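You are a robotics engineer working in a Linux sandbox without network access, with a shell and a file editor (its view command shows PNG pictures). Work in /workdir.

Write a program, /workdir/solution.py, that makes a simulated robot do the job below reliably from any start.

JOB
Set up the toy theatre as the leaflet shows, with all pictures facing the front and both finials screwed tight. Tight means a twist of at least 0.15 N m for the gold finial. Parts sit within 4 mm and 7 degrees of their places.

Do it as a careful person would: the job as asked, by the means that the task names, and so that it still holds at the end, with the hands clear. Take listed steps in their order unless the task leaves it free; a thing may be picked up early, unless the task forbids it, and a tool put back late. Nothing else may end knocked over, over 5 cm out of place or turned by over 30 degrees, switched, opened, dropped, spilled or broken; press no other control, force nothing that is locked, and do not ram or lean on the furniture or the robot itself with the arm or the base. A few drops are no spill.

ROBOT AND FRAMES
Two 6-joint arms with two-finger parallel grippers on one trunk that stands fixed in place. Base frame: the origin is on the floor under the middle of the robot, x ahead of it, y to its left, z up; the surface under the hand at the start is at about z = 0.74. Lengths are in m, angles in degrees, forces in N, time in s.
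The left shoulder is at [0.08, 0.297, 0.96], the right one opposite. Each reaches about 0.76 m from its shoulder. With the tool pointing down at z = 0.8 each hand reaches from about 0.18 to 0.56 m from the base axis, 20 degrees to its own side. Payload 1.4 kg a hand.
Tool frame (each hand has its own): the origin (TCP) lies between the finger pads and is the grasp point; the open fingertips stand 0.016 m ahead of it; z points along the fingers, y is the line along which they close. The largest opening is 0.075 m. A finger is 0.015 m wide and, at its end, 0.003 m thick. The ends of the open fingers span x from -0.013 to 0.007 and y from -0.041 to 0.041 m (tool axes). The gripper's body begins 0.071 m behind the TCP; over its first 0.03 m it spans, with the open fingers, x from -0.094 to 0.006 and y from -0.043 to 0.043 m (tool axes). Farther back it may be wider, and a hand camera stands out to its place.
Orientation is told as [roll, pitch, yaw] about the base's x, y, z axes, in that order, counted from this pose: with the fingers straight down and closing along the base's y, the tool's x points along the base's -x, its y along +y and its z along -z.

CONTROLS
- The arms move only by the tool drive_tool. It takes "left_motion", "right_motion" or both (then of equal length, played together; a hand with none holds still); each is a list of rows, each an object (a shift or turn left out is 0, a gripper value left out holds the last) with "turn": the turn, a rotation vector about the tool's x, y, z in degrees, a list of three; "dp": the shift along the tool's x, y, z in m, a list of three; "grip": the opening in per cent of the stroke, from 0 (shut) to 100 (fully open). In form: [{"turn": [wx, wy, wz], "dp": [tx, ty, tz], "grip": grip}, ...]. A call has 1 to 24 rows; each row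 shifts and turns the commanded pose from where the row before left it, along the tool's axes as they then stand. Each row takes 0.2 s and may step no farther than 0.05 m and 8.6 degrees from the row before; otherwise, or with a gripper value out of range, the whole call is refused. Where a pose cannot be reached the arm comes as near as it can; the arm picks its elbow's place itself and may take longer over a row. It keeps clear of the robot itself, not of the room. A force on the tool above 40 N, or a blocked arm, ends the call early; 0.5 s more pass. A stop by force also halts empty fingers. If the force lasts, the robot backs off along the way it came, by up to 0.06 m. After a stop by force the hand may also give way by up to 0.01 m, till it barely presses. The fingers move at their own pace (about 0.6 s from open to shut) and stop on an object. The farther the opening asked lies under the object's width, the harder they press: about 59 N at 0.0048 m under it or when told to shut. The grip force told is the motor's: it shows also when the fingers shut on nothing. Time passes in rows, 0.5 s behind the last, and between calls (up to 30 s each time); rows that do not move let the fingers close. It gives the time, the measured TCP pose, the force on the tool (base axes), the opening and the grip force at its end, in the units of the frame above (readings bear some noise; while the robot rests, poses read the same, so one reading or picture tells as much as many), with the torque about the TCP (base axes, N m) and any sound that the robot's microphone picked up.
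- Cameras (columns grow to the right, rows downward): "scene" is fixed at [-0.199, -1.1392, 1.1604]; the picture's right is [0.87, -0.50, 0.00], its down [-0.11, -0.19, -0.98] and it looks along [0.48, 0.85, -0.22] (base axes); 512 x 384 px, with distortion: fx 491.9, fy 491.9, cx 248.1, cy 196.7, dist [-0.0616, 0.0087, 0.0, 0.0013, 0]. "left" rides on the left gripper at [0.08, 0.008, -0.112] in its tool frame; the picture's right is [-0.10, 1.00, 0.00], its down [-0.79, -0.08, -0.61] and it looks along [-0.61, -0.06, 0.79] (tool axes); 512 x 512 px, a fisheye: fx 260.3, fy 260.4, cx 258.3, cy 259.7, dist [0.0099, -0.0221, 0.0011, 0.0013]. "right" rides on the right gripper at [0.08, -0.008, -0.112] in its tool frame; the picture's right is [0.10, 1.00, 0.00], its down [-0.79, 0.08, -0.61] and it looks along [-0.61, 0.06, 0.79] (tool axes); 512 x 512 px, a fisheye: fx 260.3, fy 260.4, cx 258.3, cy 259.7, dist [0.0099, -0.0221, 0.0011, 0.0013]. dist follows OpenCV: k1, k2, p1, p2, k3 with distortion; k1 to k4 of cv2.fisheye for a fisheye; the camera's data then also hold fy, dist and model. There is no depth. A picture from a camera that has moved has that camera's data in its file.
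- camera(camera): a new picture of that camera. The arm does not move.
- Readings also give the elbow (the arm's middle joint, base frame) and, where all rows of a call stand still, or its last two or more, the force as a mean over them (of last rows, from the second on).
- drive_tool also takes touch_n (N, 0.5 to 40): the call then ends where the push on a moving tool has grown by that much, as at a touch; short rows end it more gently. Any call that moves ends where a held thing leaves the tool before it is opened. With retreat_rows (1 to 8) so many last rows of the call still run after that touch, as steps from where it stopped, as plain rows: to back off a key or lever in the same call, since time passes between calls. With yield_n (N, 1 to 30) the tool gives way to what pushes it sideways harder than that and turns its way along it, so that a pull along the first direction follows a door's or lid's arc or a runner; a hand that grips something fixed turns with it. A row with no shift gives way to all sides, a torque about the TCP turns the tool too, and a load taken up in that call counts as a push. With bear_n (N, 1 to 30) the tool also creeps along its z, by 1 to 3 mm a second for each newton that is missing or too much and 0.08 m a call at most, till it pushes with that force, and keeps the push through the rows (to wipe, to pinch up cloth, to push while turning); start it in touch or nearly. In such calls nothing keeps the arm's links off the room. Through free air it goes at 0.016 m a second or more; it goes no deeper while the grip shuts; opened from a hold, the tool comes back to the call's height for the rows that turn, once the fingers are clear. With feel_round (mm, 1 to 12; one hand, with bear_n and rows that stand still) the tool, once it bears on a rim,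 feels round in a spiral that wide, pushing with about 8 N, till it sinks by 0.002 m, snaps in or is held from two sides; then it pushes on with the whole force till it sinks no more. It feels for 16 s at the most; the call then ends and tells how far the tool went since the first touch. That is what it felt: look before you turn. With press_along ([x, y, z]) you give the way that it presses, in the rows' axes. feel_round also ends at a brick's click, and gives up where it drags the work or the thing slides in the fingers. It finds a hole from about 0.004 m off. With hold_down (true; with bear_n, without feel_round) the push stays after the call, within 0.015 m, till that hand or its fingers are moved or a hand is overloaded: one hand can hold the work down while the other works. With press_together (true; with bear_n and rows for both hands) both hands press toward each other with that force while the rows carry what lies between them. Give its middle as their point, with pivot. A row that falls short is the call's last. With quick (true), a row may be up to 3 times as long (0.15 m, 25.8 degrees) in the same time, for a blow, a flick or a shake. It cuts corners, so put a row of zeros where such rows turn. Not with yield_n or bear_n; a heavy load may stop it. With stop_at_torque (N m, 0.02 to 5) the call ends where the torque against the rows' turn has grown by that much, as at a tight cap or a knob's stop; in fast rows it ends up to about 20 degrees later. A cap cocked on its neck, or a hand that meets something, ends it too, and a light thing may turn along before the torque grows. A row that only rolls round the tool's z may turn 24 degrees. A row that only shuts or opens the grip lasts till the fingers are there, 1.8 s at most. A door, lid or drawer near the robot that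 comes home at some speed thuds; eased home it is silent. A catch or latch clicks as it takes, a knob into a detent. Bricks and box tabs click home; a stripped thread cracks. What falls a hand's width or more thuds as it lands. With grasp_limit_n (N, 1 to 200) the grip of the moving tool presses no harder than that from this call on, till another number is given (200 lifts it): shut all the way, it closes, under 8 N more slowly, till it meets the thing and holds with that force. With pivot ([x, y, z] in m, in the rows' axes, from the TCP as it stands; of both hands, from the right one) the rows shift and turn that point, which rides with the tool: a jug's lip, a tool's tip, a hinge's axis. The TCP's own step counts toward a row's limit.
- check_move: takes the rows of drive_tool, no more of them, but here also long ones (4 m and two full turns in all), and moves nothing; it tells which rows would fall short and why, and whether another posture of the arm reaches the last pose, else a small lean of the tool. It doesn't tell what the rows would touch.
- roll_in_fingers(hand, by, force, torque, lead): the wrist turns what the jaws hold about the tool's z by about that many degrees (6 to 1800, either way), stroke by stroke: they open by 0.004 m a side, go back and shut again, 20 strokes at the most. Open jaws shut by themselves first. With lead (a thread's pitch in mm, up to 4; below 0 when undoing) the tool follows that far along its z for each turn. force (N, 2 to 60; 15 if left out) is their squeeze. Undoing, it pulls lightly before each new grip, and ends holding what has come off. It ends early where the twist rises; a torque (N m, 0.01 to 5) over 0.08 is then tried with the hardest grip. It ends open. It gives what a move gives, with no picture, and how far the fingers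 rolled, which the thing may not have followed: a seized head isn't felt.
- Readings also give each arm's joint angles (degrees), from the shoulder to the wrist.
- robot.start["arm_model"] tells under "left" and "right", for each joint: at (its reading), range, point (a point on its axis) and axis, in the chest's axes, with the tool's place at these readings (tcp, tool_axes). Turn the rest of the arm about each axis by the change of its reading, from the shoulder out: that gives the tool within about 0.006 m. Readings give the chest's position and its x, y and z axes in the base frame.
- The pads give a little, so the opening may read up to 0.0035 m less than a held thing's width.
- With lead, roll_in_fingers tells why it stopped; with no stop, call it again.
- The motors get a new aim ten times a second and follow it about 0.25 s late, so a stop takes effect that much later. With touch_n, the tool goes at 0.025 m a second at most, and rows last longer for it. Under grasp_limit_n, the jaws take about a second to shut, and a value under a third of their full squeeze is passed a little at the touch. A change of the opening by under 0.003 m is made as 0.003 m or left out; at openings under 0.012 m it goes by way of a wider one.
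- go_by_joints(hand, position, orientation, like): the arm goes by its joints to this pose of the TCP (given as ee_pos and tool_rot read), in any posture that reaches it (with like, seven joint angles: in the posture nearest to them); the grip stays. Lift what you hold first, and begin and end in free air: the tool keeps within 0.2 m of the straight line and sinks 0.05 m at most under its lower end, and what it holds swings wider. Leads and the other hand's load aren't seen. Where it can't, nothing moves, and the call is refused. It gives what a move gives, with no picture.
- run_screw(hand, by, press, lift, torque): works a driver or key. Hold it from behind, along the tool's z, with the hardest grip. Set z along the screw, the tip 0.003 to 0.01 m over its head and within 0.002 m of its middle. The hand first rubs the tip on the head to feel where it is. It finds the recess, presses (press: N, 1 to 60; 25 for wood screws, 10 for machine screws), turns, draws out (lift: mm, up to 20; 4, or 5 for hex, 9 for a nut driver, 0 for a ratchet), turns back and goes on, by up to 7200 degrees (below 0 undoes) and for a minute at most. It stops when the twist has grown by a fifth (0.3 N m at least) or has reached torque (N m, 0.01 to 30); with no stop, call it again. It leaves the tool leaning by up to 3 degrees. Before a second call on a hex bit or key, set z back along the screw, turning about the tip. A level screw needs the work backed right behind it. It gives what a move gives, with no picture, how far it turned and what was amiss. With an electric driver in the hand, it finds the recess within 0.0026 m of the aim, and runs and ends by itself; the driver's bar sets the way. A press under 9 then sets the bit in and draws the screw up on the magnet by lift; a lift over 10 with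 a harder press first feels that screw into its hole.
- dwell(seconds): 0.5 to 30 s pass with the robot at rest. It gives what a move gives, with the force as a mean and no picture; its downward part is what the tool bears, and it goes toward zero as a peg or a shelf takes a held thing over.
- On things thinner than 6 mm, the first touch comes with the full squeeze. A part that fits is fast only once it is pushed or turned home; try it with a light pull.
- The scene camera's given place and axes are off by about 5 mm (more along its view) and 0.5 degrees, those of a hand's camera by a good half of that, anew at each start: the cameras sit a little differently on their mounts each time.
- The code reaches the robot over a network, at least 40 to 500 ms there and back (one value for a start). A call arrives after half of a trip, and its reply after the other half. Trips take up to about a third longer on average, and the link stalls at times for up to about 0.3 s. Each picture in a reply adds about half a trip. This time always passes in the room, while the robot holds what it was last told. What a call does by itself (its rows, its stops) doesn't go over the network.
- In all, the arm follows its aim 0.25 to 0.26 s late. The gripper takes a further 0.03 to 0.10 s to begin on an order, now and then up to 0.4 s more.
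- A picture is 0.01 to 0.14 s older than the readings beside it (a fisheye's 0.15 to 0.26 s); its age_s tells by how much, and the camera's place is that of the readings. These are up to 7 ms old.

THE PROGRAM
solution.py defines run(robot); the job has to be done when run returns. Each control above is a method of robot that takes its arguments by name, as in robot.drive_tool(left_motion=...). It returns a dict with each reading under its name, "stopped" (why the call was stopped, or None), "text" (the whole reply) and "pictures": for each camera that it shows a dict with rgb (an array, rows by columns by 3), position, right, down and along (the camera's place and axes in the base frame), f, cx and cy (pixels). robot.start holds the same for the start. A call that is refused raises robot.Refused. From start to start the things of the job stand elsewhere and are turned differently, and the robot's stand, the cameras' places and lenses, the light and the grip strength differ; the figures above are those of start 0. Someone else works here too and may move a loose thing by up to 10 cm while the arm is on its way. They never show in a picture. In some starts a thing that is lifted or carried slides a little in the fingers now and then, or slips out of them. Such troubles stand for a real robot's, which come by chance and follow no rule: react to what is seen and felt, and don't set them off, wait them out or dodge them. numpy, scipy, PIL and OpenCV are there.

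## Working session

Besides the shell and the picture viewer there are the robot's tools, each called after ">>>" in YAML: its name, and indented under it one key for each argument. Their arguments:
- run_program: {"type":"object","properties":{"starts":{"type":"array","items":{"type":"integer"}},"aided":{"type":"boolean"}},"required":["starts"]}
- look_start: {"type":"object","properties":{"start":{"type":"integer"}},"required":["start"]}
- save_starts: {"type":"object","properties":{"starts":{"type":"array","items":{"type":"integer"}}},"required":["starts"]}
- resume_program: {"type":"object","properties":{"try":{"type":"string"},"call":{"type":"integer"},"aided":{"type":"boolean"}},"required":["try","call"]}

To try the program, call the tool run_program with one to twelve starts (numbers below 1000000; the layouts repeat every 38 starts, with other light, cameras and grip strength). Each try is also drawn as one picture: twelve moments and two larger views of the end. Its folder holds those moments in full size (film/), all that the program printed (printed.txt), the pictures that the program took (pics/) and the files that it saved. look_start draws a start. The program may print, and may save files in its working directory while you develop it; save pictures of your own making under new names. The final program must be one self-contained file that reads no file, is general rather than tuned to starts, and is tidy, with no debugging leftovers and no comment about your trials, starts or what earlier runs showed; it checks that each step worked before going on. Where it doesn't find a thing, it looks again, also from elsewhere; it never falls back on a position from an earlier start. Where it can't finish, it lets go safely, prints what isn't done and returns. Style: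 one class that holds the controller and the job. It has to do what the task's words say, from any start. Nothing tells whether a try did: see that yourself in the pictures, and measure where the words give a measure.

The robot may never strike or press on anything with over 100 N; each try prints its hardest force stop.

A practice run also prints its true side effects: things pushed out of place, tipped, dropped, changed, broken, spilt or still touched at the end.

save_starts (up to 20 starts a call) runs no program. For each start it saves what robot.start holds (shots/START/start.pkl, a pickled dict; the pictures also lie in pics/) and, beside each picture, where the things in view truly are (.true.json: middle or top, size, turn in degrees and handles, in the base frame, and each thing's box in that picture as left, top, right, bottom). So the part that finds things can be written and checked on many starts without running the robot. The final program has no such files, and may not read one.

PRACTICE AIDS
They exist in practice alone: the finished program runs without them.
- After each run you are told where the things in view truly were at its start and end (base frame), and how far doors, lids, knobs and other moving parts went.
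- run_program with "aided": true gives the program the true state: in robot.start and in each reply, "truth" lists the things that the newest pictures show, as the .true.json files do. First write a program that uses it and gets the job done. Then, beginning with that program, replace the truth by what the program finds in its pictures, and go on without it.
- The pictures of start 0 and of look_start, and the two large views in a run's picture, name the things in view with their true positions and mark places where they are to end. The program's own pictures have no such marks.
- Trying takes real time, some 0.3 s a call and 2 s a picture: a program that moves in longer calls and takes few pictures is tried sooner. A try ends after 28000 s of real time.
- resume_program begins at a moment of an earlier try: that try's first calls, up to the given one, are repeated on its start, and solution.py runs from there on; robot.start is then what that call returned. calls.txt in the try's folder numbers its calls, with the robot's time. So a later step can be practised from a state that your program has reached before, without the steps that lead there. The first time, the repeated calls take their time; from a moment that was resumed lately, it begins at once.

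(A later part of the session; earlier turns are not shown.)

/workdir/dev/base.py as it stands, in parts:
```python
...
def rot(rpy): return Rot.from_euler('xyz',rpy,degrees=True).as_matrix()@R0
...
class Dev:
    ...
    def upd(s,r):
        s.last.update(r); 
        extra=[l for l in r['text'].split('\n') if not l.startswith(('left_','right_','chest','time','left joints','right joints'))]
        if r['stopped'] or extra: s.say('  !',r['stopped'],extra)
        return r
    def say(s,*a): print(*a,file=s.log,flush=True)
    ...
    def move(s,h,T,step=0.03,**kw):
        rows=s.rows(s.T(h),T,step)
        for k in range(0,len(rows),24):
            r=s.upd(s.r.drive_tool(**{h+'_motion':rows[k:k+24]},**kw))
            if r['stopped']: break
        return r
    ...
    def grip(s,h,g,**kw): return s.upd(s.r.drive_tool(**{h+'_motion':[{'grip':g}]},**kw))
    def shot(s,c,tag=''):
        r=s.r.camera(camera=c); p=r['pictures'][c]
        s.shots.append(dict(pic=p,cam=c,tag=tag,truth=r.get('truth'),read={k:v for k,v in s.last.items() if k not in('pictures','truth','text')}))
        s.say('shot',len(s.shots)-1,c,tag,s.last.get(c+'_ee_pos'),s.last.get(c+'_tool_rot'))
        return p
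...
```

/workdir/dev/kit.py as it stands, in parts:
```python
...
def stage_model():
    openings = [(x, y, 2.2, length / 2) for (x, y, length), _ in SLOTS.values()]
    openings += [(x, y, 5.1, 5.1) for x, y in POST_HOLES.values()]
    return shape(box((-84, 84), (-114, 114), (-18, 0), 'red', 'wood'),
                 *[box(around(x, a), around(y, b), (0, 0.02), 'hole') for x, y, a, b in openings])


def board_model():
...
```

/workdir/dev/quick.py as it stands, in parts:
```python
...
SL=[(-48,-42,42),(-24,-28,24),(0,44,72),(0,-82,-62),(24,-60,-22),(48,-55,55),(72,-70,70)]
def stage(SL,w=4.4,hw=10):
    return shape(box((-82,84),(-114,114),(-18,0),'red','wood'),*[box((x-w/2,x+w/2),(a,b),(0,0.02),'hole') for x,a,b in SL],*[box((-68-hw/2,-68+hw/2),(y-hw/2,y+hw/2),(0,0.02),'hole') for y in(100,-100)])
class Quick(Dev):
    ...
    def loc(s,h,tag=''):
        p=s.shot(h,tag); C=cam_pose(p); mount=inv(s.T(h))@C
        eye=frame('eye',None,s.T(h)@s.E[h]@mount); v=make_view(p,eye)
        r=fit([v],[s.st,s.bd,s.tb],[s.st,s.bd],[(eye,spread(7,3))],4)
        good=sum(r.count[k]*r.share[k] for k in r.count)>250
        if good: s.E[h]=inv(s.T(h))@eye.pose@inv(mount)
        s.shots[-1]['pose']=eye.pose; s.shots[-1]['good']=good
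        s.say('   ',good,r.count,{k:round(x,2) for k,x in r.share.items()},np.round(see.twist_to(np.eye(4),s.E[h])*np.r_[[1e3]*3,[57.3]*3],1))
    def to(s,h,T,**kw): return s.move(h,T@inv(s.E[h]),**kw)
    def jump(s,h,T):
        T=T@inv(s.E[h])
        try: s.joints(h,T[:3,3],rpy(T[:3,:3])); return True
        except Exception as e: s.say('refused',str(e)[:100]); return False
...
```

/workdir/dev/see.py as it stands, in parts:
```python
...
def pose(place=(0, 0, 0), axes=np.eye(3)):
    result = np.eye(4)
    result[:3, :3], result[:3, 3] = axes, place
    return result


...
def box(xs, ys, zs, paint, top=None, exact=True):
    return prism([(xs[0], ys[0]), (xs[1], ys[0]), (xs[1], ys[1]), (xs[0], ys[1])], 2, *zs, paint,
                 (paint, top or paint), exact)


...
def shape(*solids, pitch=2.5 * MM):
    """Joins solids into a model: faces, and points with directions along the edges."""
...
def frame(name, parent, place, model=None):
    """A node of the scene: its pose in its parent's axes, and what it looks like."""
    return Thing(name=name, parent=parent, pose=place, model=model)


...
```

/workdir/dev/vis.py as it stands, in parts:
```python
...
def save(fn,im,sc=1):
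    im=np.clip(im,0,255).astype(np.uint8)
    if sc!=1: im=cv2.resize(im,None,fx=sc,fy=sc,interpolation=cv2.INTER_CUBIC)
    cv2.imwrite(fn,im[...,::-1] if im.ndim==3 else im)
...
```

```bash
cd /workdir && cat dev/base.py && cat dev/quick.py && cat solution.py && cat dev/dbg.py dev/vis.py dev/mfit.py
```

```text
import numpy as np, pickle, json
from scipy.spatial.transform import Rotation as Rot
R0=np.diag([-1.,1,-1])
def rot(rpy): return Rot.from_euler('xyz',rpy,degrees=True).as_matrix()@R0
def rpy(R): return Rot.from_matrix(R@R0).as_euler('xyz',degrees=True)
def pose(p,R=np.eye(3)):
    T=np.eye(4); T[:3,:3]=R; T[:3,3]=p; return T
def inv(T):
    return pose(-T[:3,:3].T@T[:3,3],T[:3,:3].T)
def rv(w): return Rot.from_rotvec(w).as_matrix()
def logR(R): return Rot.from_matrix(R).as_rotvec()
IDX=[0,1,3,4,5,6]
class Chain:
    def __init__(s,m,chest=(0,0,0.96)):
        s.q0=np.radians(np.array(m['at'])[IDX]); s.lim=np.radians(np.array(m['range'])[IDX])
        s.pt=np.array(m['point'])[IDX]+chest; a=np.array(m['axis'])[IDX]; s.ax=a/np.linalg.norm(a,axis=1)[:,None]
        U,_,V=np.linalg.svd(np.array(m['tool_axes']).T)
        s.T0=pose(np.array(m['tcp'])+chest,U@V)
    def fk(s,q,full=False):
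        T=np.eye(4); P=[];A=[]
        for i in range(6):
            P.append(T[:3,:3]@s.pt[i]+T[:3,3]); A.append(T[:3,:3]@s.ax[i])
            R=rv(s.ax[i]*(q[i]-s.q0[i])); T=T@pose(s.pt[i]-R@s.pt[i],R)
        T=T@s.T0
        return (T,np.array(P),np.array(A)) if full else T
    def ik(s,T,q,n=60):
        q=np.array(q,float)
        for k in range(n):
            F,P,A=s.fk(q,True)
            e=np.r_[T[:3,3]-F[:3,3],0.2*logR(T[:3,:3]@F[:3,:3].T)]
            if np.linalg.norm(e)<1e-5: break
            J=np.vstack([np.cross(A,F[:3,3]-P).T,0.2*A.T])
            d=np.linalg.solve(J.T@J+1e-4*np.eye(6),J.T@e)
            q=np.clip(q+d*min(1,0.4/np.abs(d).max()),s.lim[:,0],s.lim[:,1])
        return q,np.linalg.norm(e)
class Dev:
    def __init__(s,robot):
        s.r=robot; s.last=dict(robot.start); s.shots=[]; s.log=open('log.txt','w')
    def upd(s,r):
        s.last.update(r); 
        extra=[l for l in r['text'].split('\n') if not l.startswith(('left_','right_','chest','time','left joints','right joints'))]
        if r['stopped'] or extra: s.say('  !',r['stopped'],extra)
        return r
    def say(s,*a): print(*a,file=s.log,flush=True)
    def T(s,h): return pose(s.last[h+'_ee_pos'],rot(s.last[h+'_tool_rot']))
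    def rows(s,A,B,step=0.03,ang=8.0):
        w=logR(A[:3,:3].T@B[:3,:3]); d=B[:3,3]-A[:3,3]
        n=max(1,int(np.ceil(max(np.linalg.norm(d)/step,np.degrees(np.linalg.norm(w))/ang))))
        return [{'dp':((A[:3,:3]@rv(w*k/n)).T@d/n).tolist(),'turn':np.degrees(w/n).tolist()} for k in range(n)]
    def move(s,h,T,step=0.03,**kw):
        rows=s.rows(s.T(h),T,step)
        for k in range(0,len(rows),24):
            r=s.upd(s.r.drive_tool(**{h+'_motion':rows[k:k+24]},**kw))
            if r['stopped']: break
        return r
    def go(s,h,p,o,**kw): return s.move(h,pose(p,rot(o)),**kw)
    def joints(s,h,p,o,**kw): return s.upd(s.r.go_by_joints(hand=h,position=list(map(float,p)),orientation=list(map(float,o)),**kw))
    def grip(s,h,g,**kw): return s.upd(s.r.drive_tool(**{h+'_motion':[{'grip':g}]},**kw))
    def shot(s,c,tag=''):
        r=s.r.camera(camera=c); p=r['pictures'][c]
        s.shots.append(dict(pic=p,cam=c,tag=tag,truth=r.get('truth'),read={k:v for k,v in s.last.items() if k not in('pictures','truth','text')}))
        s.say('shot',len(s.shots)-1,c,tag,s.last.get(c+'_ee_pos'),s.last.get(c+'_tool_rot'))
        return p
    def save(s): pickle.dump(s.shots,open('shots.pkl','wb'))
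LIM=np.array([[-148,173],[-88,118],[2,175],[-88,88],[2,178],[-118,118.]])
L1,L2,BEND=0.264,np.hypot(0.245,0.06),np.arctan2(0.06,0.245)
def ik(h,T):
    """returns q (deg), reach slack (m)"""
    sg=1 if h=='left' else -1
    R=T[:3,:3]; W=T[:3,3]-R@[0.044,0,0.1663]-[0.06,0.3*sg,0.96]
    az=np.arctan2(W[1],W[0]); er=np.array([np.cos(az),np.sin(az),0]); et=np.array([-er[1],er[0],0])
    z=R[:,2]; u=np.array([z@er,z[2]]); u/=np.linalg.norm(u)+1e-12
    j4=np.array([W@er-0.02,W[2]])-0.074*u; d=np.linalg.norm(j4)
    c=np.clip((d*d-L1*L1-L2*L2)/(2*L1*L2),-1,1); b=np.arccos(c)
    a1=np.arctan2(j4[0],j4[1])-np.arctan2(L2*np.sin(b),L1+L2*np.cos(b))
    q3=b+BEND; q4=(np.arctan2(u[0],u[1])-a1-q3+np.pi)%(2*np.pi)-np.pi
    q5=np.pi/2+sg*np.arcsin(np.clip(z@et,-1,1))
    n=u[1]*er-u[0]*np.array([0,0,1.])
    q6=sg*np.arctan2(n@R[:,1],n@R[:,0])
    return np.degrees([-sg*az,a1,q3,q4,q5,q6]), L1+L2-d
def ok(h,T,m=3,s=0.004):
    q,sl=ik(h,T); return sl>s and (q>LIM[:,0]+m).all() and (q<LIM[:,1]-m).all()
CAM={'left':([0.08,0.008,-0.112],[[-0.10,1,0],[-0.79,-0.08,-0.61],[-0.61,-0.06,0.79]]),'right':([0.08,-0.008,-0.112],[[0.10,1,0],[-0.79,0.08,-0.61],[-0.61,0.06,0.79]])}
def camT(h):
    U,_,V=np.linalg.svd(np.array(CAM[h][1]).T); return pose(CAM[h][0],U@V)
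def look(h,target,dist,az,el,off=18,roll=0):
    """tool pose so that the camera sees target (off deg above the picture's centre), looking toward azimuth az, el deg below horizontal"""
    a,e=np.radians([az,el]); d=np.array([np.cos(a)*np.cos(e),np.sin(a)*np.cos(e),-np.sin(e)])
    pos=np.array(target)-dist*d
    R=rv(d*np.radians(roll))@rv([0,0,a])@rot([0,-(90-el)+37.7-off,0])
    return pose(pos-R@np.array(CAM[h][0]),R)
def survey(d,h,target,dist,az,el,tag,off=18,roll=0,via=0.98):
    T=look(h,target,dist,az,el,off,roll)
    if not ok(h,T): d.say('skip',tag,ik(h,T)); return
    try: d.joints(h,T[:3,3],rpy(T[:3,:3]))
    except Exception as e: d.say('refused',tag,str(e)[:100]); return
    d.upd(d.r.dwell(seconds=0.5))
    d.shot(h,tag)
from base import *
import see
from see import shape,box,frame,make_view,fit,spread
from dbg import cam_pose
SL=[(-48,-42,42),(-24,-28,24),(0,44,72),(0,-82,-62),(24,-60,-22),(48,-55,55),(72,-70,70)]
def stage(SL,w=4.4,hw=10):
    return shape(box((-82,84),(-114,114),(-18,0),'red','wood'),*[box((x-w/2,x+w/2),(a,b),(0,0.02),'hole') for x,a,b in SL],*[box((-68-hw/2,-68+hw/2),(y-hw/2,y+hw/2),(0,0.02),'hole') for y in(100,-100)])
class Quick(Dev):
    def __init__(s,robot,S):
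        super().__init__(robot); s.S=np.array(S); s.E={'left':np.eye(4),'right':np.eye(4)}
        s.st=frame('stage',None,pose(S),stage(SL))
        s.bd=frame('board',None,pose(S),shape(box((-175,125),(-380,380),(-24,-18),'board'),pitch=0.006))
        s.tb=frame('table',None,pose(S),shape(box((-300,600),(-900,900),(-50,-24),'table',exact=False)))
    def loc(s,h,tag=''):
        p=s.shot(h,tag); C=cam_pose(p); mount=inv(s.T(h))@C
        eye=frame('eye',None,s.T(h)@s.E[h]@mount); v=make_view(p,eye)
        r=fit([v],[s.st,s.bd,s.tb],[s.st,s.bd],[(eye,spread(7,3))],4)
        good=sum(r.count[k]*r.share[k] for k in r.count)>250
        if good: s.E[h]=inv(s.T(h))@eye.pose@inv(mount)
        s.shots[-1]['pose']=eye.pose; s.shots[-1]['good']=good
        s.say('   ',good,r.count,{k:round(x,2) for k,x in r.share.items()},np.round(see.twist_to(np.eye(4),s.E[h])*np.r_[[1e3]*3,[57.3]*3],1))
    def to(s,h,T,**kw): return s.move(h,T@inv(s.E[h]),**kw)
    def jump(s,h,T):
        T=T@inv(s.E[h])
        try: s.joints(h,T[:3,3],rpy(T[:3,:3])); return True
        except Exception as e: s.say('refused',str(e)[:100]); return False
    def view(s,h,target,dist,az,el,tag,off=20,roll=0):
        T=look(h,target,dist,az,el,off,roll)
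        if not ok(h,T): s.say('skip',tag,np.round(ik(h,T)[0])); return
        if s.jump(h,T): s.upd(s.r.dwell(seconds=0.5)); s.loc(h,tag)
    def pick(s,h,T,opening=40,back=0.05,lift=0.08):
        A=pose(T[:3,3]+[0,0,back],T[:3,:3]); s.jump(h,A); s.grip(h,opening); s.loc(h,'pre'); s.to(h,A); s.to(h,T,step=0.015); s.loc(h,'at'); s.to(h,T)
        s.grip(h,0); s.say('width',s.last[h+'_width'],s.last[h+'_grip_force']); s.loc(h,'gripped')
        s.to(h,pose(T[:3,3]+[0,0,lift],T[:3,:3]),step=0.015); s.loc(h,'lifted')
import sys; sys.path.insert(0,'/workdir/dev')
from quick import *
def run(robot):
    S=np.array([0.47,-0.08,0.764]); d=Quick(robot,S)
    park=pose([0.25,-0.35,0.98],rot([0,0,0]))
    d.jump('right',park); d.loc('right'); d.loc('left')
    def up(h,z=0.98):
        T=d.T(h); T[2,3]=z; d.move(h,T)
    cards=[('flower',-137,250,37,0,31,0),('creature',-83,249,99,-10,70,0),('pine',-27,200,107,0,88,0),('oak',-27,300,115,0,100,0),('mountain',31,250,90,-12,72,-15),('sky',89,250,138,20,120,-50)]
    for name,x,y,hh,gy,gz,phi in cards:
        c=S+np.array([x,y,-18+hh/2])*1e-3
        d.jump('left',pose([0.25,0.2,0.98],rot([0,-10,0])))
        if name not in ('flower',):
          for az in (-20,10): d.view('left',c,0.22,az,40,name+'_front',off=26)
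        up('left')
        d.jump('left',pose([c[0]-0.05,0.2,0.98],rot([0,0,-90])))
        d.pick('left',pose(S+np.array([x,y+gy,-18+gz])*1e-3,rv([np.radians(phi),0,0])@rot([0,0,-90])),lift=0.05)
        T=d.T('left'); T[2,3]=0.9+gz*1e-3; T[0,3]=min(T[0,3],0.4); 
        if name!='sky': up('left',min(T[2,3],0.96))
        d.move('left',T)
        R=rv([np.radians(phi),0,0])@rot([0,0,-90])
        P=np.array([0.42,-0.04,0.81+gz*1e-3])
        d.move('left',pose([P[0],P[1],T[2,3]],R)); d.to('left',pose(P,R)); d.loc('left',name+'_held')
        d.view('right',[0.42,-0.05,0.81+hh*3e-4],0.23,45,30,name+'_shown',off=26)
        d.jump('right',park)
        up('left',T[2,3]); d.jump('left',pose([0.33,0.5,1.0],rot([0,0,0]))); d.go('left',[0.38,0.55,0.79+gz*1e-3],[0,0,0]); d.grip('left',100); up('left')
        d.save()
    d.jump('left',pose([0.25,0.3,0.98],rot([0,0,0])))
    h='right'
    for az in (-20,10): d.view(h,[0.44,-0.365,0.81],0.22,az,40,'tower_front',off=26)
    up(h)
    d.view(h,[0.35,-0.36,0.76],0.17,0,60,'finials',off=26); d.view(h,[0.35,-0.36,0.76],0.18,20,35,'finials',off=30); up(h)
    d.view(h,[0.39,-0.354,0.754],0.2,80,65,'lying',off=26);up(h)
    d.view(h,[0.445,-0.25,0.774],0.24,85,50,'arch_back',off=26);up(h)
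    d.pick(h,pose([0.44,-0.365,0.858],rot([0,0,90])),lift=0.12); d.jump(h,pose([0.36,-0.58,0.98],rot([0,0,0]))); d.grip(h,100)
    d.jump(h,park)
    for az in (-20,15): d.view(h,[0.545,-0.323,0.84],0.22,az,30,'post',off=26)
    up(h); d.jump(h,park)
    d.view('left',[0.445,-0.25,0.774],0.22,-75,35,'arch_front',off=26); up('left'); d.view('left',[0.545,-0.323,0.84],0.27,-65,25,'post',off=26)
    d.save()
import pickle, numpy as np, cv2
from see import *
from vis import save, grid
np.set_printoptions(precision=2,suppress=True,linewidth=170)
K=np.r_[[1e3]*3,[1/DEG]*3]
def cam_pose(p):
    U,_,V=np.linalg.svd(np.array([p['right'],p['down'],p['along']]).T); return pose(p['position'],U@V)
def overlay(view,nodes,wanted=None,sc=2,crop=None,raw=None):
    im=cv2.resize(np.clip(view.rgb if raw is None else raw,0,255).astype(np.uint8),None,fx=sc,fy=sc,interpolation=cv2.INTER_CUBIC)
    m=outlines(view,nodes,wanted or [n for n in nodes if len(n.model.points)])
    if len(m.owner):
        st,me=find_steps(m,3); f=((abs(st)<1.2)&(me>0.15)).any(1)
        for p,g in zip(m.pixels,f):
            c=((p+0.5)*sc-0.5)*16; cv2.circle(im,(int(c[0]),int(c[1])),12,(0,255,0) if g else (255,0,255),-1,cv2.LINE_AA,4)
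    if crop: im=im[int(crop[1]*sc):int(crop[3]*sc),int(crop[0]*sc):int(crop[2]*sc)]
    return im
def rect(view,o,ex,ey,nx,ny,raw=None):
    u,v=np.meshgrid(np.arange(nx),np.arange(ny))
    return sample(view.rgb if raw is None else raw.astype(np.float32),project(view,np.array(o)+u[...,None]*np.array(ex)+v[...,None]*np.array(ey)))
def tile(ims,cols):
    h=max(i.shape[0] for i in ims); w=max(i.shape[1] for i in ims); M=np.zeros((h*((len(ims)+cols-1)//cols),w*cols,3),np.uint8)
    for k,i in enumerate(ims): M[k//cols*h:k//cols*h+i.shape[0],k%cols*w:k%cols*w+i.shape[1]]=np.clip(i,0,255)
    return M
import numpy as np, cv2, pickle
from base import *
from scipy.optimize import least_squares
class View:
    def __init__(s,p):
        s.rgb=p['rgb']; s.f=np.array([p['f'],p['fy']]); s.c=np.array([p['cx'],p['cy']]); s.k=np.array(p['dist']); s.fish=p['model']=='fisheye'
        U,_,V=np.linalg.svd(np.array([p['right'],p['down'],p['along']]).T); s.T=pose(p['position'],U@V); s.T0=s.T.copy()
        s.img=s.rgb.astype(np.float32)
    def pc(s,X):
        x,y,z=X[...,0],X[...,1],X[...,2]; k=s.k
        if s.fish:
            r=np.hypot(x,y)+1e-12; t=np.arctan2(r,z); t2=t*t
            g=t*(1+t2*(k[0]+t2*(k[1]+t2*(k[2]+t2*k[3]))))/r
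            return np.stack([x*g,y*g],-1)*s.f+s.c
        a,b=x/z,y/z; r2=a*a+b*b; g=1+r2*(k[0]+r2*(k[1]+r2*k[4]))
        return np.stack([a*g+2*k[2]*a*b+k[3]*(r2+2*a*a),b*g+k[2]*(r2+2*b*b)+2*k[3]*a*b],-1)*s.f+s.c
    def proj(s,P,T=None):
        T=s.T if T is None else T
        return s.pc((np.asarray(P,float)-T[:3,3])@T[:3,:3])
    def ray(s,uv):
        d=(np.asarray(uv,float)-s.c)/s.f; r=np.linalg.norm(d,axis=-1,keepdims=True)+1e-12; t=r.copy(); k=s.k
        for _ in range(12):
            t2=t*t; t=r/(1+t2*(k[0]+t2*(k[1]+t2*(k[2]+t2*k[3])))) if s.fish else r/(1+t2*(k[0]+t2*k[1]))
        X=np.concatenate([d/r*np.sin(t),np.cos(t)],-1) if s.fish else np.concatenate([d/r*t,np.ones_like(t)],-1)
        return X@s.T[:3,:3].T/np.linalg.norm(X,axis=-1,keepdims=True)
    def hit(s,uv,ax,val):
        d=s.ray(uv); return s.T[:3,3]+d*((val-s.T[ax,3])/d[...,ax])[...,None]
    def sample(s,uv,img=None,interp=cv2.INTER_CUBIC):
        uv=uv.astype(np.float32); return cv2.remap(s.img if img is None else img,uv[...,0],uv[...,1],interp)
    def rect(s,o,ex,ey,nx,ny):
        u,v=np.meshgrid(np.arange(nx),np.arange(ny))
        return s.sample(s.proj(np.array(o)+u[...,None]*np.array(ex)+v[...,None]*np.array(ey)))
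def bump(T,x): return pose(T[:3,3]+x[:3],rv(x[3:])@T[:3,:3])
def save(fn,im,sc=1):
    im=np.clip(im,0,255).astype(np.uint8)
    if sc!=1: im=cv2.resize(im,None,fx=sc,fy=sc,interpolation=cv2.INTER_CUBIC)
    cv2.imwrite(fn,im[...,::-1] if im.ndim==3 else im)
def grid(im,x0,y0,step,major=10,flipx=1,flipy=1):
    """draw mm grid on rectified picture: pixel (u,v) = (x0+flipx*u*step, y0+flipy*v*step) mm"""
    im=np.ascontiguousarray(np.clip(im,0,255).astype(np.uint8)); h,w=im.shape[:2]; ov=im.copy()
    for m in range(-1000,1000,major):
        u=int(round((m-x0)*flipx/step)); v=int(round((m-y0)*flipy/step))
        if 0<=u<w: cv2.line(ov,(u,0),(u,h),(0,255,255),1)
        if 0<=v<h: cv2.line(ov,(0,v),(w,v),(0,255,255),1)
    im=cv2.addWeighted(im,0.75,ov,0.25,0)
    for m in range(-1000,1000,major*2):
        u=int(round((m-x0)*flipx/step)); v=int(round((m-y0)*flipy/step))
        if 0<=u<w: cv2.putText(im,str(m),(u+1,11),0,0.38,(255,255,0),1)
        if 0<=v<h: cv2.putText(im,str(m),(1,v-1),0,0.38,(255,255,0),1)
    return im
from dbg import *
import see
def shape_like(solids,ref=None,pitch=2.5*MM):
    faces,paints,edges=(np.concatenate(e) for e in zip(*solids))
    counts=ref.counts if ref is not None else np.maximum(1,np.round(np.linalg.norm(edges[:,1]-edges[:,0],axis=1)/pitch)).astype(int)
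    share=np.concatenate([(np.arange(n)+0.5)/n for n in counts]+[[]])[:,None]; edges=np.repeat(edges,counts,0)
    return Thing(faces=faces,paints=paints,points=edges[:,0]*(1-share)+edges[:,1]*share,runs=unit(edges[:,1]-edges[:,0]),counts=counts)
def mfit(build,P,names,items,rounds=5,sig=2.0,reach=3,verbose=True):
    """build(P)-> {node name: solids}; items: list of (view, nodes, wanted, free) ; free frames may be shared"""
    frees=[]
    for it in items:
        for n,L in it[3]:
            if not any(n is m for m,_ in frees): frees.append((n,L))
    P0=dict(P)
    for rd in range(rounds):
        M={k:shape_like(v) for k,v in build(P).items()}
        dM=[{k:shape_like(v,M[k]).points-M[k].points for k,v in build({**P,n:P[n]+0.05}).items()} for n in names]
        trees={k:cKDTree(m.points) for k,m in M.items() if len(m.points)}
        off=np.cumsum([len(names)]+[L.shape[1] for _,L in frees]); N=off[-1]; A=[];St=[];Me=[]
        for view,nodes,wanted,free in items:
            for n in nodes:
                if n.name in M: n.model=M[n.name]
            m=outlines(view,nodes,wanted)
            if not len(m.owner): continue
            J=np.zeros((len(m.owner),N)); pts=m.points.copy(); idx={}
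            for k,n in enumerate(nodes):
                if n.name in trees and (m.owner==k).any(): idx[k]=trees[n.name].query(pts[m.owner==k])[1]
            for j,d in enumerate(dM):
                m.points=pts.copy()
                for k,ii in idx.items(): m.points[m.owner==k]+=d[nodes[k].name][ii]
                J[:,j]=offsets_of([m])/0.05*sig
            m.points=pts
            for n,L in free:
                f=[n is x for x,_ in frees].index(True); T=n.pose
                for j in range(L.shape[1]): n.pose=nudge(T,L[:,j]*0.01); J[:,off[f]+j]=offsets_of([m])/0.01
                n.pose=T
            s,me=find_steps(m,reach); A.append(J);St.append(s);Me.append(me)
        A,St,Me=map(np.concatenate,(A,St,Me)); x=np.zeros(N); x0=np.zeros(N); x0[:len(names)]=[(P[n]-P0[n])/sig for n in names]
        for w in np.geomspace(1.6,0.8,6):
            mi=St-(A@x)[:,None]; we=Me*np.exp(-0.5*(mi/w)**2); tot=we.sum(1); tr=tot/(tot+0.1)*np.minimum(1,tot+0.3)/(w*w)
            H=A.T@(tr[:,None]*A)+np.eye(N); r=(we*mi).sum(1)/(tot+1e-9); x+=np.linalg.solve(H,A.T@(tr*r)-x-x0)
        for j,n in enumerate(names): P[n]+=x[j]*sig
        for f,(n,L) in enumerate(frees): n.pose=nudge(n.pose,L@x[off[f]:off[f+1]])
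    sd=np.sqrt(np.diag(np.linalg.inv(H)))[:len(names)]*sig
    if verbose: print('rms',np.sqrt((tr*r*r).sum()/tr.sum()).round(3),' '.join(f'{n}={P[n]:.2f}'+(f'(±{s:.1f})' if s>0.25 else '') for n,s in zip(names,sd)))
    M={k:shape_like(v) for k,v in build(P).items()}
    for it in items:
        for n in it[1]:
            if n.name in M: n.model=M[n.name]
    return P
```

```bash
cd /workdir && cat tmp/m8.py; cat tmp/m5.py; ls shots/0 shots/0/pics; cat shots/0/pics/*left*.true.json | head -150
```

```text
import sys; sys.path.insert(0,'dev')
from mfit import *
from kit import *
L=pickle.load(open('tmp/loc8.pkl','rb')); S=np.array([0.47,-0.08,0.764])
P=dict(b=8,z0=10,z1=145,pg=4.8,sr=2.8,ct=3,c0=12,cw0=20,cz1=40,cw1=19,cz2=61,cw2=13.5,cz3=120,cw3=31,cw4=34,
 af=-14,at=4,ab=10,ah=8,ar=3.3,ay=100,fr=12,fh=11,fn=5,fnz=16,fb=7.5,fbz=19.5,ft=4,hw=13,hh=12,hh2=12,sw=5,sy0=-184,sy1=-163,sx=70)
def post(p,s):
    return [box(around(0,p.b),around(0,p.b),(p.z0,p.z1),'gold'),box(around(0,p.pg),around(0,p.pg),(0,p.z0),'ply'),loft(ring(p.sr,p.z1,sides=8),ring(p.sr,165,sides=8),'steel'),
     prism(np.array([(p.b,p.c0),(p.cw0,p.c0),(p.cw1,p.cz1),(p.cw2,p.cz2),(p.cw3,p.cz3),(p.cw4,p.z1),(p.b,p.z1)])*(s,1),0,-p.b,-p.b+p.ct,'red')]
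def build(P):
    p=Thing(**P)
    ys=np.linspace(114,0,13); sc=np.c_[ys,-11-5*np.abs(np.sin(ys*np.pi/38))]
    arch=[box((p.af+p.at,p.ab),(-114,114),(0,p.ah),'red'),prism(mirrored(*sc[::-1].ravel(),114,p.ah,62,p.ah,40,15,20,28,0,33),0,p.af,p.af+p.at,'red')]
    arch+=[loft(ring(p.ar,-.02,(0,y),8),ring(p.ar,p.ah+.02,(0,y),8),'hole') for y in(p.ay,-p.ay)]
    prof=[(p.fr,0),(p.fr,p.fh),(p.fn,p.fnz),(p.fb,p.fbz),(p.ft,26)]
    fin=[loft(ring(*a),ring(*b),'gold') for a,b in zip(prof,prof[1:])]
    ex=[box(around(75,p.hh),around(y,p.hw),(-18,-18+p.hh2),'rack','wood') for y in(-230,-310)]+[box(around(75,5.1),around(-310,5.1),(-18+p.hh2,-17.98+p.hh2),'hole')]+[box(around(-25+s*p.sx,p.sw),(p.sy0,p.sy1),(-18,2),'rack','wood') for s in(1,-1)]
    return dict(lp=post(p,-1),rp=post(p,1),arch=arch,f1=fin,f2=fin,ex=ex)
M={k:shape_like(v) for k,v in build(P).items()}
Rl=np.array([[0,0,1],[-1,0,0],[0,-1,0.]]).T  # x(back) up, y -> -x, z -> -y
N=[frame('stage',None,pose(S),stage_model()),frame('board',None,pose(S),board_model()),frame('table',None,pose(S),table_model()),
 frame('lp',None,pose(S+np.array([75,-230,-18])*MM),M['lp']),frame('rp',None,pose([0.404,-0.272,0.754],spin(-2*DEG*Z)@Rl),M['rp']),
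 frame('arch',None,pose(S+np.array([-25,-172,2])*MM,spin(-90*DEG*Z)),M['arch']),frame('f1',None,pose([0.35,-0.315,0.746]),M['f1']),frame('f2',None,pose([0.339,-0.41,0.746]),M['f2']),frame('ex',None,pose(S),M['ex'])]
print(np.linalg.det(Rl))
items=[]
for i in (44,45,46,47,48,49,50,53,54,55,56):
    p,T=L['008',i][:2]; eye=frame('e',None,T); v=make_view(p,eye)
    fit([v],N,N[:2]+N[3:4]+N[5:],[(eye,spread(4,2))]); items.append((v,N,N[:2]+N[3:],[(eye,spread(2,1)),(N[4],spread([0.1,1,1],[1,0.1,0.1]))]))
fit([i[0] for i in items],N,[N[4]],[(N[4],spread([0.1,3,3],[2,0.1,0.1]))]); print(N[4].pose)
P=mfit(build,P,list(P),items,6)
save('tmp/a.png',tile([overlay(items[k][0],N,sc=2.2,crop=(120,10,420,270),raw=255*(items[k][0].rgb.clip(0)/255)**0.8) for k in(2,4,5,9,10,3)],3))
import sys; sys.path.insert(0,'dev')
from dbg import *
from kit import *
S=np.array([0.47,-0.08,0.764])
N=[frame('stage',None,pose(S),stage_model()),frame('board',None,pose(S),board_model()),frame('table',None,pose(S),table_model())]
out={}
for r in('007','008'):
    sh=pickle.load(open(f'runs/{r}_start8/shots.pkl','rb'))
    for i,s in enumerate(sh):
        eye=frame('eye',None,s['pose']); v=make_view(s['pic'],eye); res=fit([v],N,N[:2],[(eye,spread(3,1.2))],3); out[r,i]=(s['pic'],eye.pose,s['tag'],s['cam'],s['read'],sum(res.count[k]*res.share[k] for k in res.count))
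pickle.dump(out,open('tmp/loc8.pkl','wb'))
def R(key,name,w,h,st=0.2):
    p,T=out[key][:2]; v=make_view(p,frame('e',None,T)); x,y=SLOTS[name][1]
    im=rect(v,S+np.array([x-2,y+w,-18+h])*MM,[0,-st*MM,0],[0,0,-st*MM],int(2*w/st),int((h+4)/st),p['rgb'])
    return grid(255*(np.maximum(im,0)/255)**0.7,w,h,st,10,-1,-1)
save('tmp/a.png',tile([R(('008',8),'creature',60,110,0.15),R(('008',7),'creature',60,110,0.15)],2))
save('tmp/b.png',np.vstack([np.hstack([R(('008',15),'pine tree',40,135),R(('008',22),'oak tree',45,135),R(('008',45),'tower',40,135),R(('008',44),'tower',40,135)]),np.hstack([R(('008',30),'mountain',90,96),R(('007',3),'flower bank',75,96)])]))
shots/0:
pics
start.pkl

shots/0/pics:
000_left.json
000_left.png
000_left.true.json
000_right.json
000_right.png
000_right.true.json
000_scene.json
000_scene.png
000_scene.true.json
{"time_s": 0.0, "things": [{"name": "flower bank cutout", "centre": [0.383, 0.27, 0.765], "size": [0.14, 0.004, 0.037], "yaw": -90.0, "tilt": 0, "foot_top_z": [0.746, 0.783], "box": [231, 207, 333, 227]}, {"name": "creature cutout", "centre": [0.437, 0.269, 0.796], "size": [0.093, 0.004, 0.099], "yaw": -90.0, "tilt": 0, "foot_top_z": [0.746, 0.846], "box": [249, 241, 320, 286]}, {"name": "oak tree cutout", "centre": [0.493, 0.32, 0.804], "size": [0.069, 0.004, 0.115], "yaw": -90.0, "tilt": 0, "foot_top_z": [0.746, 0.861], "box": [298, 269, 334, 323]}, {"name": "pine tree cutout", "centre": [0.493, 0.22, 0.8], "size": [0.045, 0.004, 0.107], "yaw": -90.0, "tilt": 0, "foot_top_z": [0.746, 0.853], "box": [241, 274, 269, 320]}, {"name": "tower cutout", "centre": [0.49, -0.265, 0.81], "size": [0.054, 0.004, 0.127], "yaw": -90.0, "tilt": 0, "foot_top_z": [0.746, 0.873], "box": [23, 279, 63, 326]}, {"name": "mountain cutout", "centre": [0.551, 0.27,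 0.791], "size": [0.18, 0.004, 0.09], "yaw": -90.0, "tilt": 0, "foot_top_z": [0.746, 0.836], "box": [235, 296, 315, 335]}, {"name": "night sky cutout", "centre": [0.609, 0.27, 0.815], "size": [0.184, 0.004, 0.138], "yaw": -90.0, "tilt": 0, "foot_top_z": [0.746, 0.884], "box": [234, 318, 336, 375]}, {"name": "left curtain post", "centre": [0.644, -0.363, 0.752], "size": [0.042, 0.016, 0.165], "yaw": 99.0, "tilt": 90, "foot_top_z": [0.74, 0.765], "box": [41, 301, 80, 341]}, {"name": "right curtain post", "centre": [0.399, -0.337, 0.754], "size": [0.042, 0.016, 0.165], "yaw": 103.0, "tilt": 90, "foot_top_z": [0.746, 0.762], "box": [2, 217, 43, 279]}, {"name": "theatre arch", "centre": [0.495, -0.15, 0.774], "size": [0.228, 0.024, 0.049], "yaw": -180.0, "tilt": 0, "foot_top_z": [0.75, 0.799], "box": [51, 236, 112, 325]}, {"name": "gold finial", "centre": [0.399, -0.111, 0.759], "size": [0.024, 0.024, 0.026], "yaw": -3.0, "tilt": 0, "foot_top_z": [0.746, 0.772], "box": [69, 236, 82, 251]}, {"name": "gold finial", "centre": [0.4, -0.295, 0.759], "size": [0.024, 0.024, 0.026], "yaw": -90.0, "tilt": 0, "foot_top_z": [0.746, 0.772], "box": [22, 246, 33, 259]}, {"name": "theatre parts board", "centre": [0.495, 0.02, 0.752], "size": [0.76, 0.3, 0.024], "yaw": -90.0, "tilt": 0, "foot_top_z": [0.74, 0.764], "box": [15, 179, 372, 331]}, {"name": "theatre stage", "centre": [0.52, 0.02, 0.755], "size": [0.228, 0.168, 0.018], "yaw": -90.0, "tilt": 0, "foot_top_z": [0.746, 0.764], "box": [88, 248, 220, 324]}, {"name": "folded red t-shirt", "centre": [0.65, -0.515, 0.771], "size": [0.189, 0.229, 0.021], "yaw": -89.0, "tilt": 0, "foot_top_z": [0.761, 0.782], "box": [5, 296, 64, 348]}, {"name": "folded red t-shirt", "centre": [0.66, -0.511, 0.75], "size": [0.189, 0.229, 0.021], "yaw": -91.0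, "tilt": 0, "foot_top_z": [0.738, 0.762], "box": [10, 293, 69, 345]}]}
```

View /workdir/start0/pics/000_right.png

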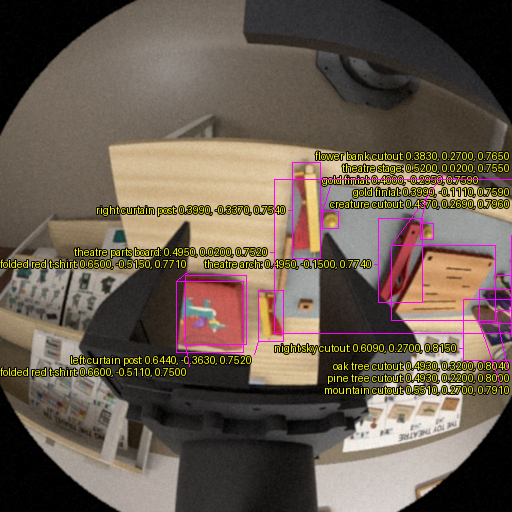

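View /workdir/start0/pics/000_left.png

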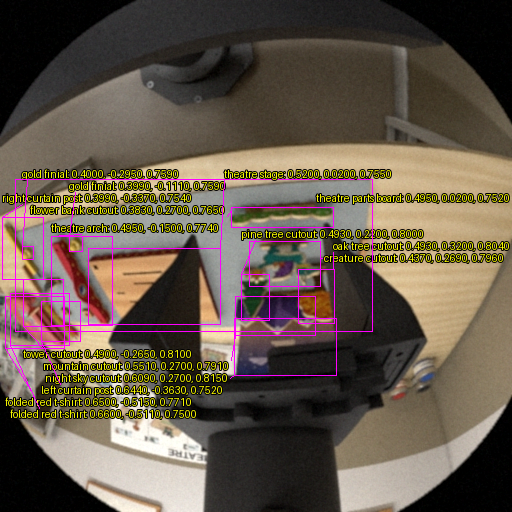

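View /workdir/start0/pics/000_scene.png

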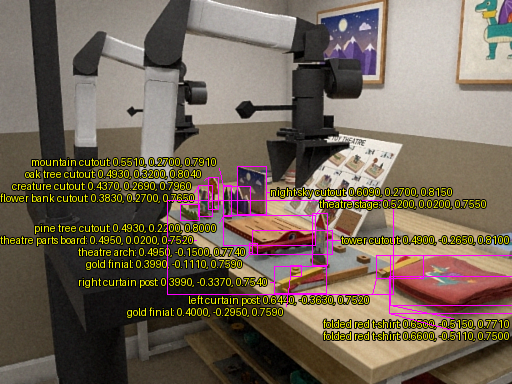

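```bash
cd /workdir && python - <<'E'
import re
s=open('dev/quick.py').read()
s=s.replace("s.st=frame('stage',None,pose(S),stage(SL))","import kit; s.st=frame('stage',None,pose(S),kit.stage_model())").replace("shape(box((-175,125),(-380,380),(-24,-18),'board'),pitch=0.006))","kit.board_model())")
open('dev/quick.py','w').write(s)
E
python - <<'E'
import json,glob
for k in range(38):
    T={}
    for f in glob.glob(f'/workdir/shots/{k}/pics/*.true.json'):
        for t in json.load(open(f))['things']: T.setdefault(t['name'],t)
    s=T['theatre stage']['centre']
    def d(n):
        t=T.get(n)
        return '-' if t is None else f"({round((t['centre'][0]-s[0])*1e3)},{round((t['centre'][1]-s[1])*1e3)},{t['centre'][2]}) y{t['yaw']:.0f} t{t['tilt']}"
    print(k,s[:2],'L',d('left curtain post'),'R',d('right curtain post'),'A',d('theatre arch'))
E
cat > solution.py <<'E'
import sys; sys.path.insert(0,'/workdir/dev')
from quick import *
def run(robot):
    S=np.array([0.52,0.02,0.764]); d=Quick(robot,S)
    def show(tag): d.say(tag,*[(h,d.last[h+'_ee_pos'],d.last[h+'_wrist_force'],d.last[h+'_width']) for h in('left','right')])
    h='left'
    A=pose(S+[-0.05,0.374,0.08],rot([0,-15,0])); d.jump(h,A); d.grip(h,40); d.loc(h); d.to(h,A); d.loc(h)
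    B=pose(S+[-0.05,0.374,0.005],rot([0,-15,0])); d.to(h,B,step=0.01); d.loc(h); d.to(h,B); d.grip(h,0); show('grip'); d.loc(h)
    for k in range(8):
        R=d.T(h)[:3,:3]
        d.upd(robot.drive_tool(left_motion=[{'dp':(R.T@[-0.002,0,0]).tolist()}]*4)); show('pull')
    d.shot(h); d.say(d.shots[-1]['truth'])
    d.grip(h,40); T=d.T(h); T[2,3]=0.95; d.move(h,T); d.save()
E
```

```text
0 [0.52, 0.02] L (124,-383,0.752) y99 t90 R (-121,-357,0.754) y103 t90 A (-25,-170,0.774) y-180 t0
1 [0.47, 0.02] L (-161,-86,0.754) y-154 t90 R (-177,-351,0.754) y38 t90 A (-25,-170,0.774) y-180 t0
2 [0.52, 0.02] L (-128,-106,0.754) y-130 t90 R (46,-356,0.754) y61 t90 A (-25,-170,0.774) y-180 t0
3 [0.47, -0.03] L (-149,-44,0.754) y0 t90 R (-123,-410,0.752) y-134 t87 A (-25,-170,0.774) y-180 t0
4 [0.52, -0.08] L (127,-341,0.756) y174 t90 R (95,-260,0.754) y-66 t90 A (-184,7,0.76) y74 t40Traceback (most recent call last):
  File "<stdin>", line 6, in <module>
KeyError: 'theatre stage'
```

>>> run_program:
  starts: [0]
  aided: true

```text
start 0: the program ran to its end; ended at 25 s after 21 calls; force stops 0; side effects: none; picture: runs/009_start0/film.png
truly, at the start (base frame, m): flower bank cutout middle [0.383, 0.27, 0.765], turned -90.0 degrees; creature cutout middle [0.437, 0.269, 0.796], turned -90.0 degrees; oak tree cutout middle [0.493, 0.32, 0.804], turned -90.0 degrees; pine tree cutout middle [0.493, 0.22, 0.8], turned -90.0 degrees; tower cutout middle [0.49, -0.265, 0.81], turned -90.0 degrees; mountain cutout middle [0.551, 0.27, 0.791], turned -90.0 degrees; night sky cutout middle [0.609, 0.27, 0.815], turned -90.0 degrees; left curtain post middle [0.644, -0.363, 0.752], turned 99.0 degrees; right curtain post middle [0.399, -0.337, 0.754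], turned 103.0 degrees; theatre arch middle [0.495, -0.15, 0.774], turned -180.0 degrees; gold finial middle [0.399, -0.111, 0.759], turned -3.0 degrees; gold finial middle [0.4, -0.295, 0.759], turned -90.0 degrees; theatre parts board middle [0.495, 0.02, 0.752], turned -90.0 degrees; theatre stage middle [0.52, 0.02, 0.755], turned -90.0 degrees; folded red t-shirt middle [0.65, -0.515, 0.771], turned -89.0 degrees; folded red t-shirt middle [0.66, -0.511, 0.75], turned -91.0 degrees
truly, at the end (base frame, m): flower bank cutout middle [0.352, 0.261, 0.765], turned -87.0 degrees; creature cutout middle [0.407, 0.262, 0.796], turned -87.0 degrees; oak tree cutout middle [0.46, 0.316, 0.804], turned -87.0 degrees; pine tree cutout middle [0.465, 0.216, 0.8], turned -87.0 degrees; tower cutout middle [0.485, -0.269, 0.81], turned -87.0 degrees; mountain cutout middle [0.52, 0.269, 0.791], turned -87.0 degrees; night sky cutout middle [0.578, 0.272, 0.815], turned -87.0 degrees; left curtain post middle [0.644, -0.361, 0.752], turned 100.0 degrees; right curtain post middle [0.397, -0.345, 0.754], turned 106.0 degrees; theatre arch middle [0.484, -0.153, 0.774], turned -177.0 degrees; gold finial middle [0.387, -0.119, 0.759], turned 0.0 degrees; gold finial middle [0.396, -0.303, 0.759], turned -87.0 degrees; theatre parts board middle [0.476, 0.016, 0.752], turned -87.0 degrees; theatre stage middle [0.501, 0.018, 0.755], turned -87.0 degrees; folded red t-shirt middle [0.65, -0.515, 0.771], turned -89.0 degrees; folded red t-shirt middle [0.66, -0.511, 0.75], turned -91.0 degrees
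```

```bash
cd /workdir && cut -c1-220 runs/009_start0/log.txt | head -40; python - <<'E'
import json,glob
for k in range(38):
    T={}
    for f in glob.glob(f'/workdir/shots/{k}/pics/*.true.json'):
        for t in json.load(open(f))['things']: T.setdefault(t['name'],t)
    b=T['theatre parts board']['centre']; s=[round(b[0]+.025,3),b[1]]
    def d(n):
        t=T.get(n)
        return '-' if t is None else f"({round((t['centre'][0]-s[0])*1e3)},{round((t['centre'][1]-s[1])*1e3)},{t['centre'][2]}) y{t['yaw']:.0f} t{t['tilt']}"
    a=d('theatre arch')
    print(k,s[:2],'L',d('left curtain post'),'R',d('right curtain post'),'' if a.startswith('(-25,-170') else 'A '+a)
E
```

```text
shot 0 left  [0.469, 0.394, 0.8442] [0.1, -14.9, 0.0]
    True {'stage': 273, 'board': 1080} {'stage': 0.66, 'board': 0.43} [ 3.3 -1.9 -0.1  3.  -0.4  1. ]
shot 1 left  [0.4716, 0.3965, 0.8449] [2.4, -14.9, 0.8]
    True {'stage': 237, 'board': 1047} {'stage': 0.69, 'board': 0.4} [ 3.8 -1.1  0.4  3.1 -0.3  1. ]
shot 2 left  [0.4769, 0.3953, 0.7723] [2.7, -14.8, 1.0]
    True {'stage': 152, 'board': 915} {'stage': 0.12, 'board': 0.36} [ 3.3 -1.7 -1.   3.  -0.4  0.9]
grip ('left', [0.4725, 0.3953, 0.7675], [-2.2, -0.9, 1.1], 0.0098) ('right', [0.2959, -0.4084, 0.9976], [0.4, 0.3, 0.7], 0.075)
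shot 3 left  [0.4725, 0.3953, 0.7675] [2.9, -14.5, 1.0]
    True {'stage': 149, 'board': 913} {'stage': 0.11, 'board': 0.32} [ 3.2 -1.8 -0.5  3.  -0.3  1. ]
pull ('left', [0.472, 0.3963, 0.7679], [4.9, 0.5, -0.4], 0.0098) ('right', [0.2959, -0.4084, 0.9976], [-0.2, 0.4, -0.3], 0.075)
pull ('left', [0.4713, 0.3972, 0.768], [6.3, 0.9, 0.2], 0.0098) ('right', [0.2959, -0.4084, 0.9976], [0.2, -0.2, 0.5], 0.075)
pull ('left', [0.4699, 0.3974, 0.7677], [7.3, 0.0, 0.1], 0.0098) ('right', [0.2959, -0.4084, 0.9976], [-0.3, 0.3, -0.2], 0.075)
pull ('left', [0.4656, 0.3971, 0.7676], [7.3, 0.9, -2.1], 0.0098) ('right', [0.2959, -0.4084, 0.9976], [-0.2, -0.4, -0.5], 0.075)
pull ('left', [0.4576, 0.3963, 0.7675], [7.3, -0.9, -2.1], 0.0098) ('right', [0.2959, -0.4084, 0.9976], [0.6, -0.6, 0.7], 0.075)
pull ('left', [0.449, 0.3953, 0.7676], [6.8, -0.6, -2.2], 0.0098) ('right', [0.2959, -0.4084, 0.9976], [-0.3, -0.2, 0.2], 0.075)
pull ('left', [0.4415, 0.3944, 0.7673], [6.5, -0.9, -2.1], 0.0098) ('right', [0.2959, -0.4084, 0.9976], [-0.5, 0.1, 0.5], 0.075)
pull ('left', [0.4325, 0.3935, 0.7673], [5.3, -2.9, -2.3], 0.0098) ('right', [0.2959, -0.4084, 0.9976], [-0.2, 0.4, -0.5], 0.075)
shot 4 left  [0.4325, 0.3935, 0.7673] [2.6, -19.4, 3.4]
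[{'name': 'flower bank cutout', 'centre': [0.353, 0.261, 0.765], 'size': [0.14, 0.004, 0.037], 'yaw': -87.0, 'tilt': 0, 'foot_top_z': [0.746, 0.783]}, {'name': 'creature cutout', 'centre': [0.407, 0.262, 0.796], 'size': 
0 [0.52, 0.02] L (124,-383,0.752) y99 t90 R (-121,-357,0.754) y103 t90 
1 [0.47, 0.02] L (-161,-86,0.754) y-154 t90 R (-177,-351,0.754) y38 t90 
2 [0.52, 0.02] L (-128,-106,0.754) y-130 t90 R (46,-356,0.754) y61 t90 
3 [0.47, -0.03] L (-149,-44,0.754) y0 t90 R (-123,-410,0.752) y-134 t87 
4 [0.52, -0.08] L (127,-341,0.756) y174 t90 R (95,-260,0.754) y-66 t90 A (-184,7,0.76) y74 t40Traceback (most recent call last):
  File "<stdin>", line 6, in <module>
KeyError: 'theatre parts board'
```

```bash
cd /workdir
sed -i 's/for k in range(8):/for k in range(7):/; s/\[-0.002,0,0\]).tolist()}\]\*4/[-0.003,0,0]).tolist()}]*8/' solution.py
python - <<'E'
import json,glob
for k in range(38):
    T={}
    for f in glob.glob(f'/workdir/shots/{k}/pics/*.true.json'):
        for t in json.load(open(f))['things']: T.setdefault(t['name'],t)
    if 'theatre stage' in T: s=T['theatre stage']['centre']
    elif 'tower cutout' in T: b=T['tower cutout']['centre']; s=[round(b[0]+.03,3),round(b[1]+.285,3)]
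    else: print(k,list(T)); continue
    def d(n):
        t=T.get(n)
        return '-' if t is None else f"({round((t['centre'][0]-s[0])*1e3)},{round((t['centre'][1]-s[1])*1e3)},{t['centre'][2]}) y{t['yaw']:.0f} t{t['tilt']}"
    a=d('theatre arch')
    print(k,s[:2],'L',d('left curtain post'),'R',d('right curtain post'),'' if a.startswith('(-25,-170') else 'A '+a)
E
```

```text
0 [0.52, 0.02] L (124,-383,0.752) y99 t90 R (-121,-357,0.754) y103 t90 
1 [0.47, 0.02] L (-161,-86,0.754) y-154 t90 R (-177,-351,0.754) y38 t90 
2 [0.52, 0.02] L (-128,-106,0.754) y-130 t90 R (46,-356,0.754) y61 t90 
3 [0.47, -0.03] L (-149,-44,0.754) y0 t90 R (-123,-410,0.752) y-134 t87 
4 [0.52, -0.08] L (127,-341,0.756) y174 t90 R (95,-260,0.754) y-66 t90 A (-184,7,0.76) y74 t40
5 [0.52, -0.08] L (133,-313,0.752) y-160 t87 R (-33,-420,0.761) y-67 t90 A (-176,-124,0.76) y-92 t21
6 [0.47, -0.13] L (110,-35,0.754) y-2 t90 R (-99,-358,0.754) y100 t90 
7 [0.37, 0.02] L (75,-243,0.829) y-91 t0 R (50,-250,0.778) y73 t81 
8 [0.47, -0.08] L (75,-243,0.829) y-90 t0 R (-79,-274,0.754) y-2 t90 
9 [0.47, 0.02] L (74,-243,0.829) y-93 t0 R (50,-291,0.754) y120 t90 
10 [0.47, 0.02] L (75,-243,0.829) y-90 t0 R (-135,-372,0.756) y-110 t87 A (-169,-57,0.761) y72 t35
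11 [0.42, -0.03] L (161,-208,0.748) y170 t90 R (65,-359,0.754) y85 t90 
12 [0.52, 0.02] L (75,-243,0.829) y-90 t0 R (-20,-361,0.767) y103 t95 
13 [0.52, 0.02] L (127,-305,0.754) y42 t90 R (-171,-321,0.754) y-12 t90 
14 [0.47, -0.03] L (75,-243,0.829) y-90 t0 R (-166,-283,0.754) y57 t90 
15 [0.47, -0.03] L (-167,-123,0.754) y-61 t90 R (-4,-372,0.77) y-138 t90 
16 [0.52, 0.07] L (-167,-69,0.754) y133 t90 R (42,-359,0.754) y82 t90 
17 [0.47, -0.08] L (-159,-92,0.754) y137 t90 R (185,-356,0.751) y-96 t93 
18 [0.52, 0.07] L (75,-243,0.829) y-90 t0 R (111,-334,0.754) y152 t90 
19 [0.52, -0.08] L (96,-421,0.759) y69 t82 R (52,-279,0.757) y-14 t84 
20 [0.52, -0.08] L (126,-339,0.754) y171 t92 R (-131,-379,0.754) y39 t90 
21 [0.52, 0.02] L (132,-394,0.748) y111 t90 R (-91,-364,0.754) y164 t90 
22 [0.52, -0.08] L (75,-243,0.829) y-90 t0 R (-165,-319,0.754) y36 t90 
23 [0.37, -0.03] L (75,-243,0.829) y-90 t0 R (130,-299,0.754) y-119 t90 
24 [0.42, -0.13] L (75,-243,0.829) y-90 t0 R (-161,-355,0.754) y-5 t90 
25 [0.47, -0.03] L (-168,-161,0.755) y-23 t94 R (-163,-381,0.754) y-36 t94 
26 [0.42, -0.08] L (142,-305,0.751) y178 t90 R (85,-356,0.755) y-10 t89 
27 [0.47, -0.03] L (139,-372,0.754) y113 t90 R (-47,-345,0.754) y105 t90 
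28 [0.42, 0.02] L (140,-320,0.753) y-140 t87 R (-110,-368,0.754) y137 t90 
29 [0.42, -0.08] L (141,34,0.751) y-13 t88 R (64,-306,0.758) y-76 t85 
30 [0.47, -0.13] L (75,-243,0.829) y-90 t0 R (125,-351,0.754) y149 t90 A (-140,-30,0.761) y-113 t35
31 [0.47, -0.03] L (129,-353,0.754) y125 t94 R (-160,-318,0.754) y7 t90 
32 [0.37, -0.03] L (-159,-105,0.754) y-1 t90 R (74,-348,0.754) y-90 t90 
33 [0.42, 0.02] L (146,-307,0.753) y-114 t87 R (89,-258,0.77) y-100 t80 
34 [0.47, 0.02] L (-160,-56,0.754) y-136 t90 R (-133,-370,0.754) y-142 t90 A (-173,-192,0.76) y-84 t21
35 [0.47, -0.08] L (75,-243,0.829) y-90 t0 R (-94,-448,0.748) y-103 t90 
36 [0.57, 0.02] L (75,-243,0.829) y-90 t0 R (-198,-373,0.751) y170 t90 A (-156,7,0.761) y-82 t35
37 [0.47, -0.03] L (-37,-51,0.785) y117 t90 R (116,-259,0.759) y131 t95 
```

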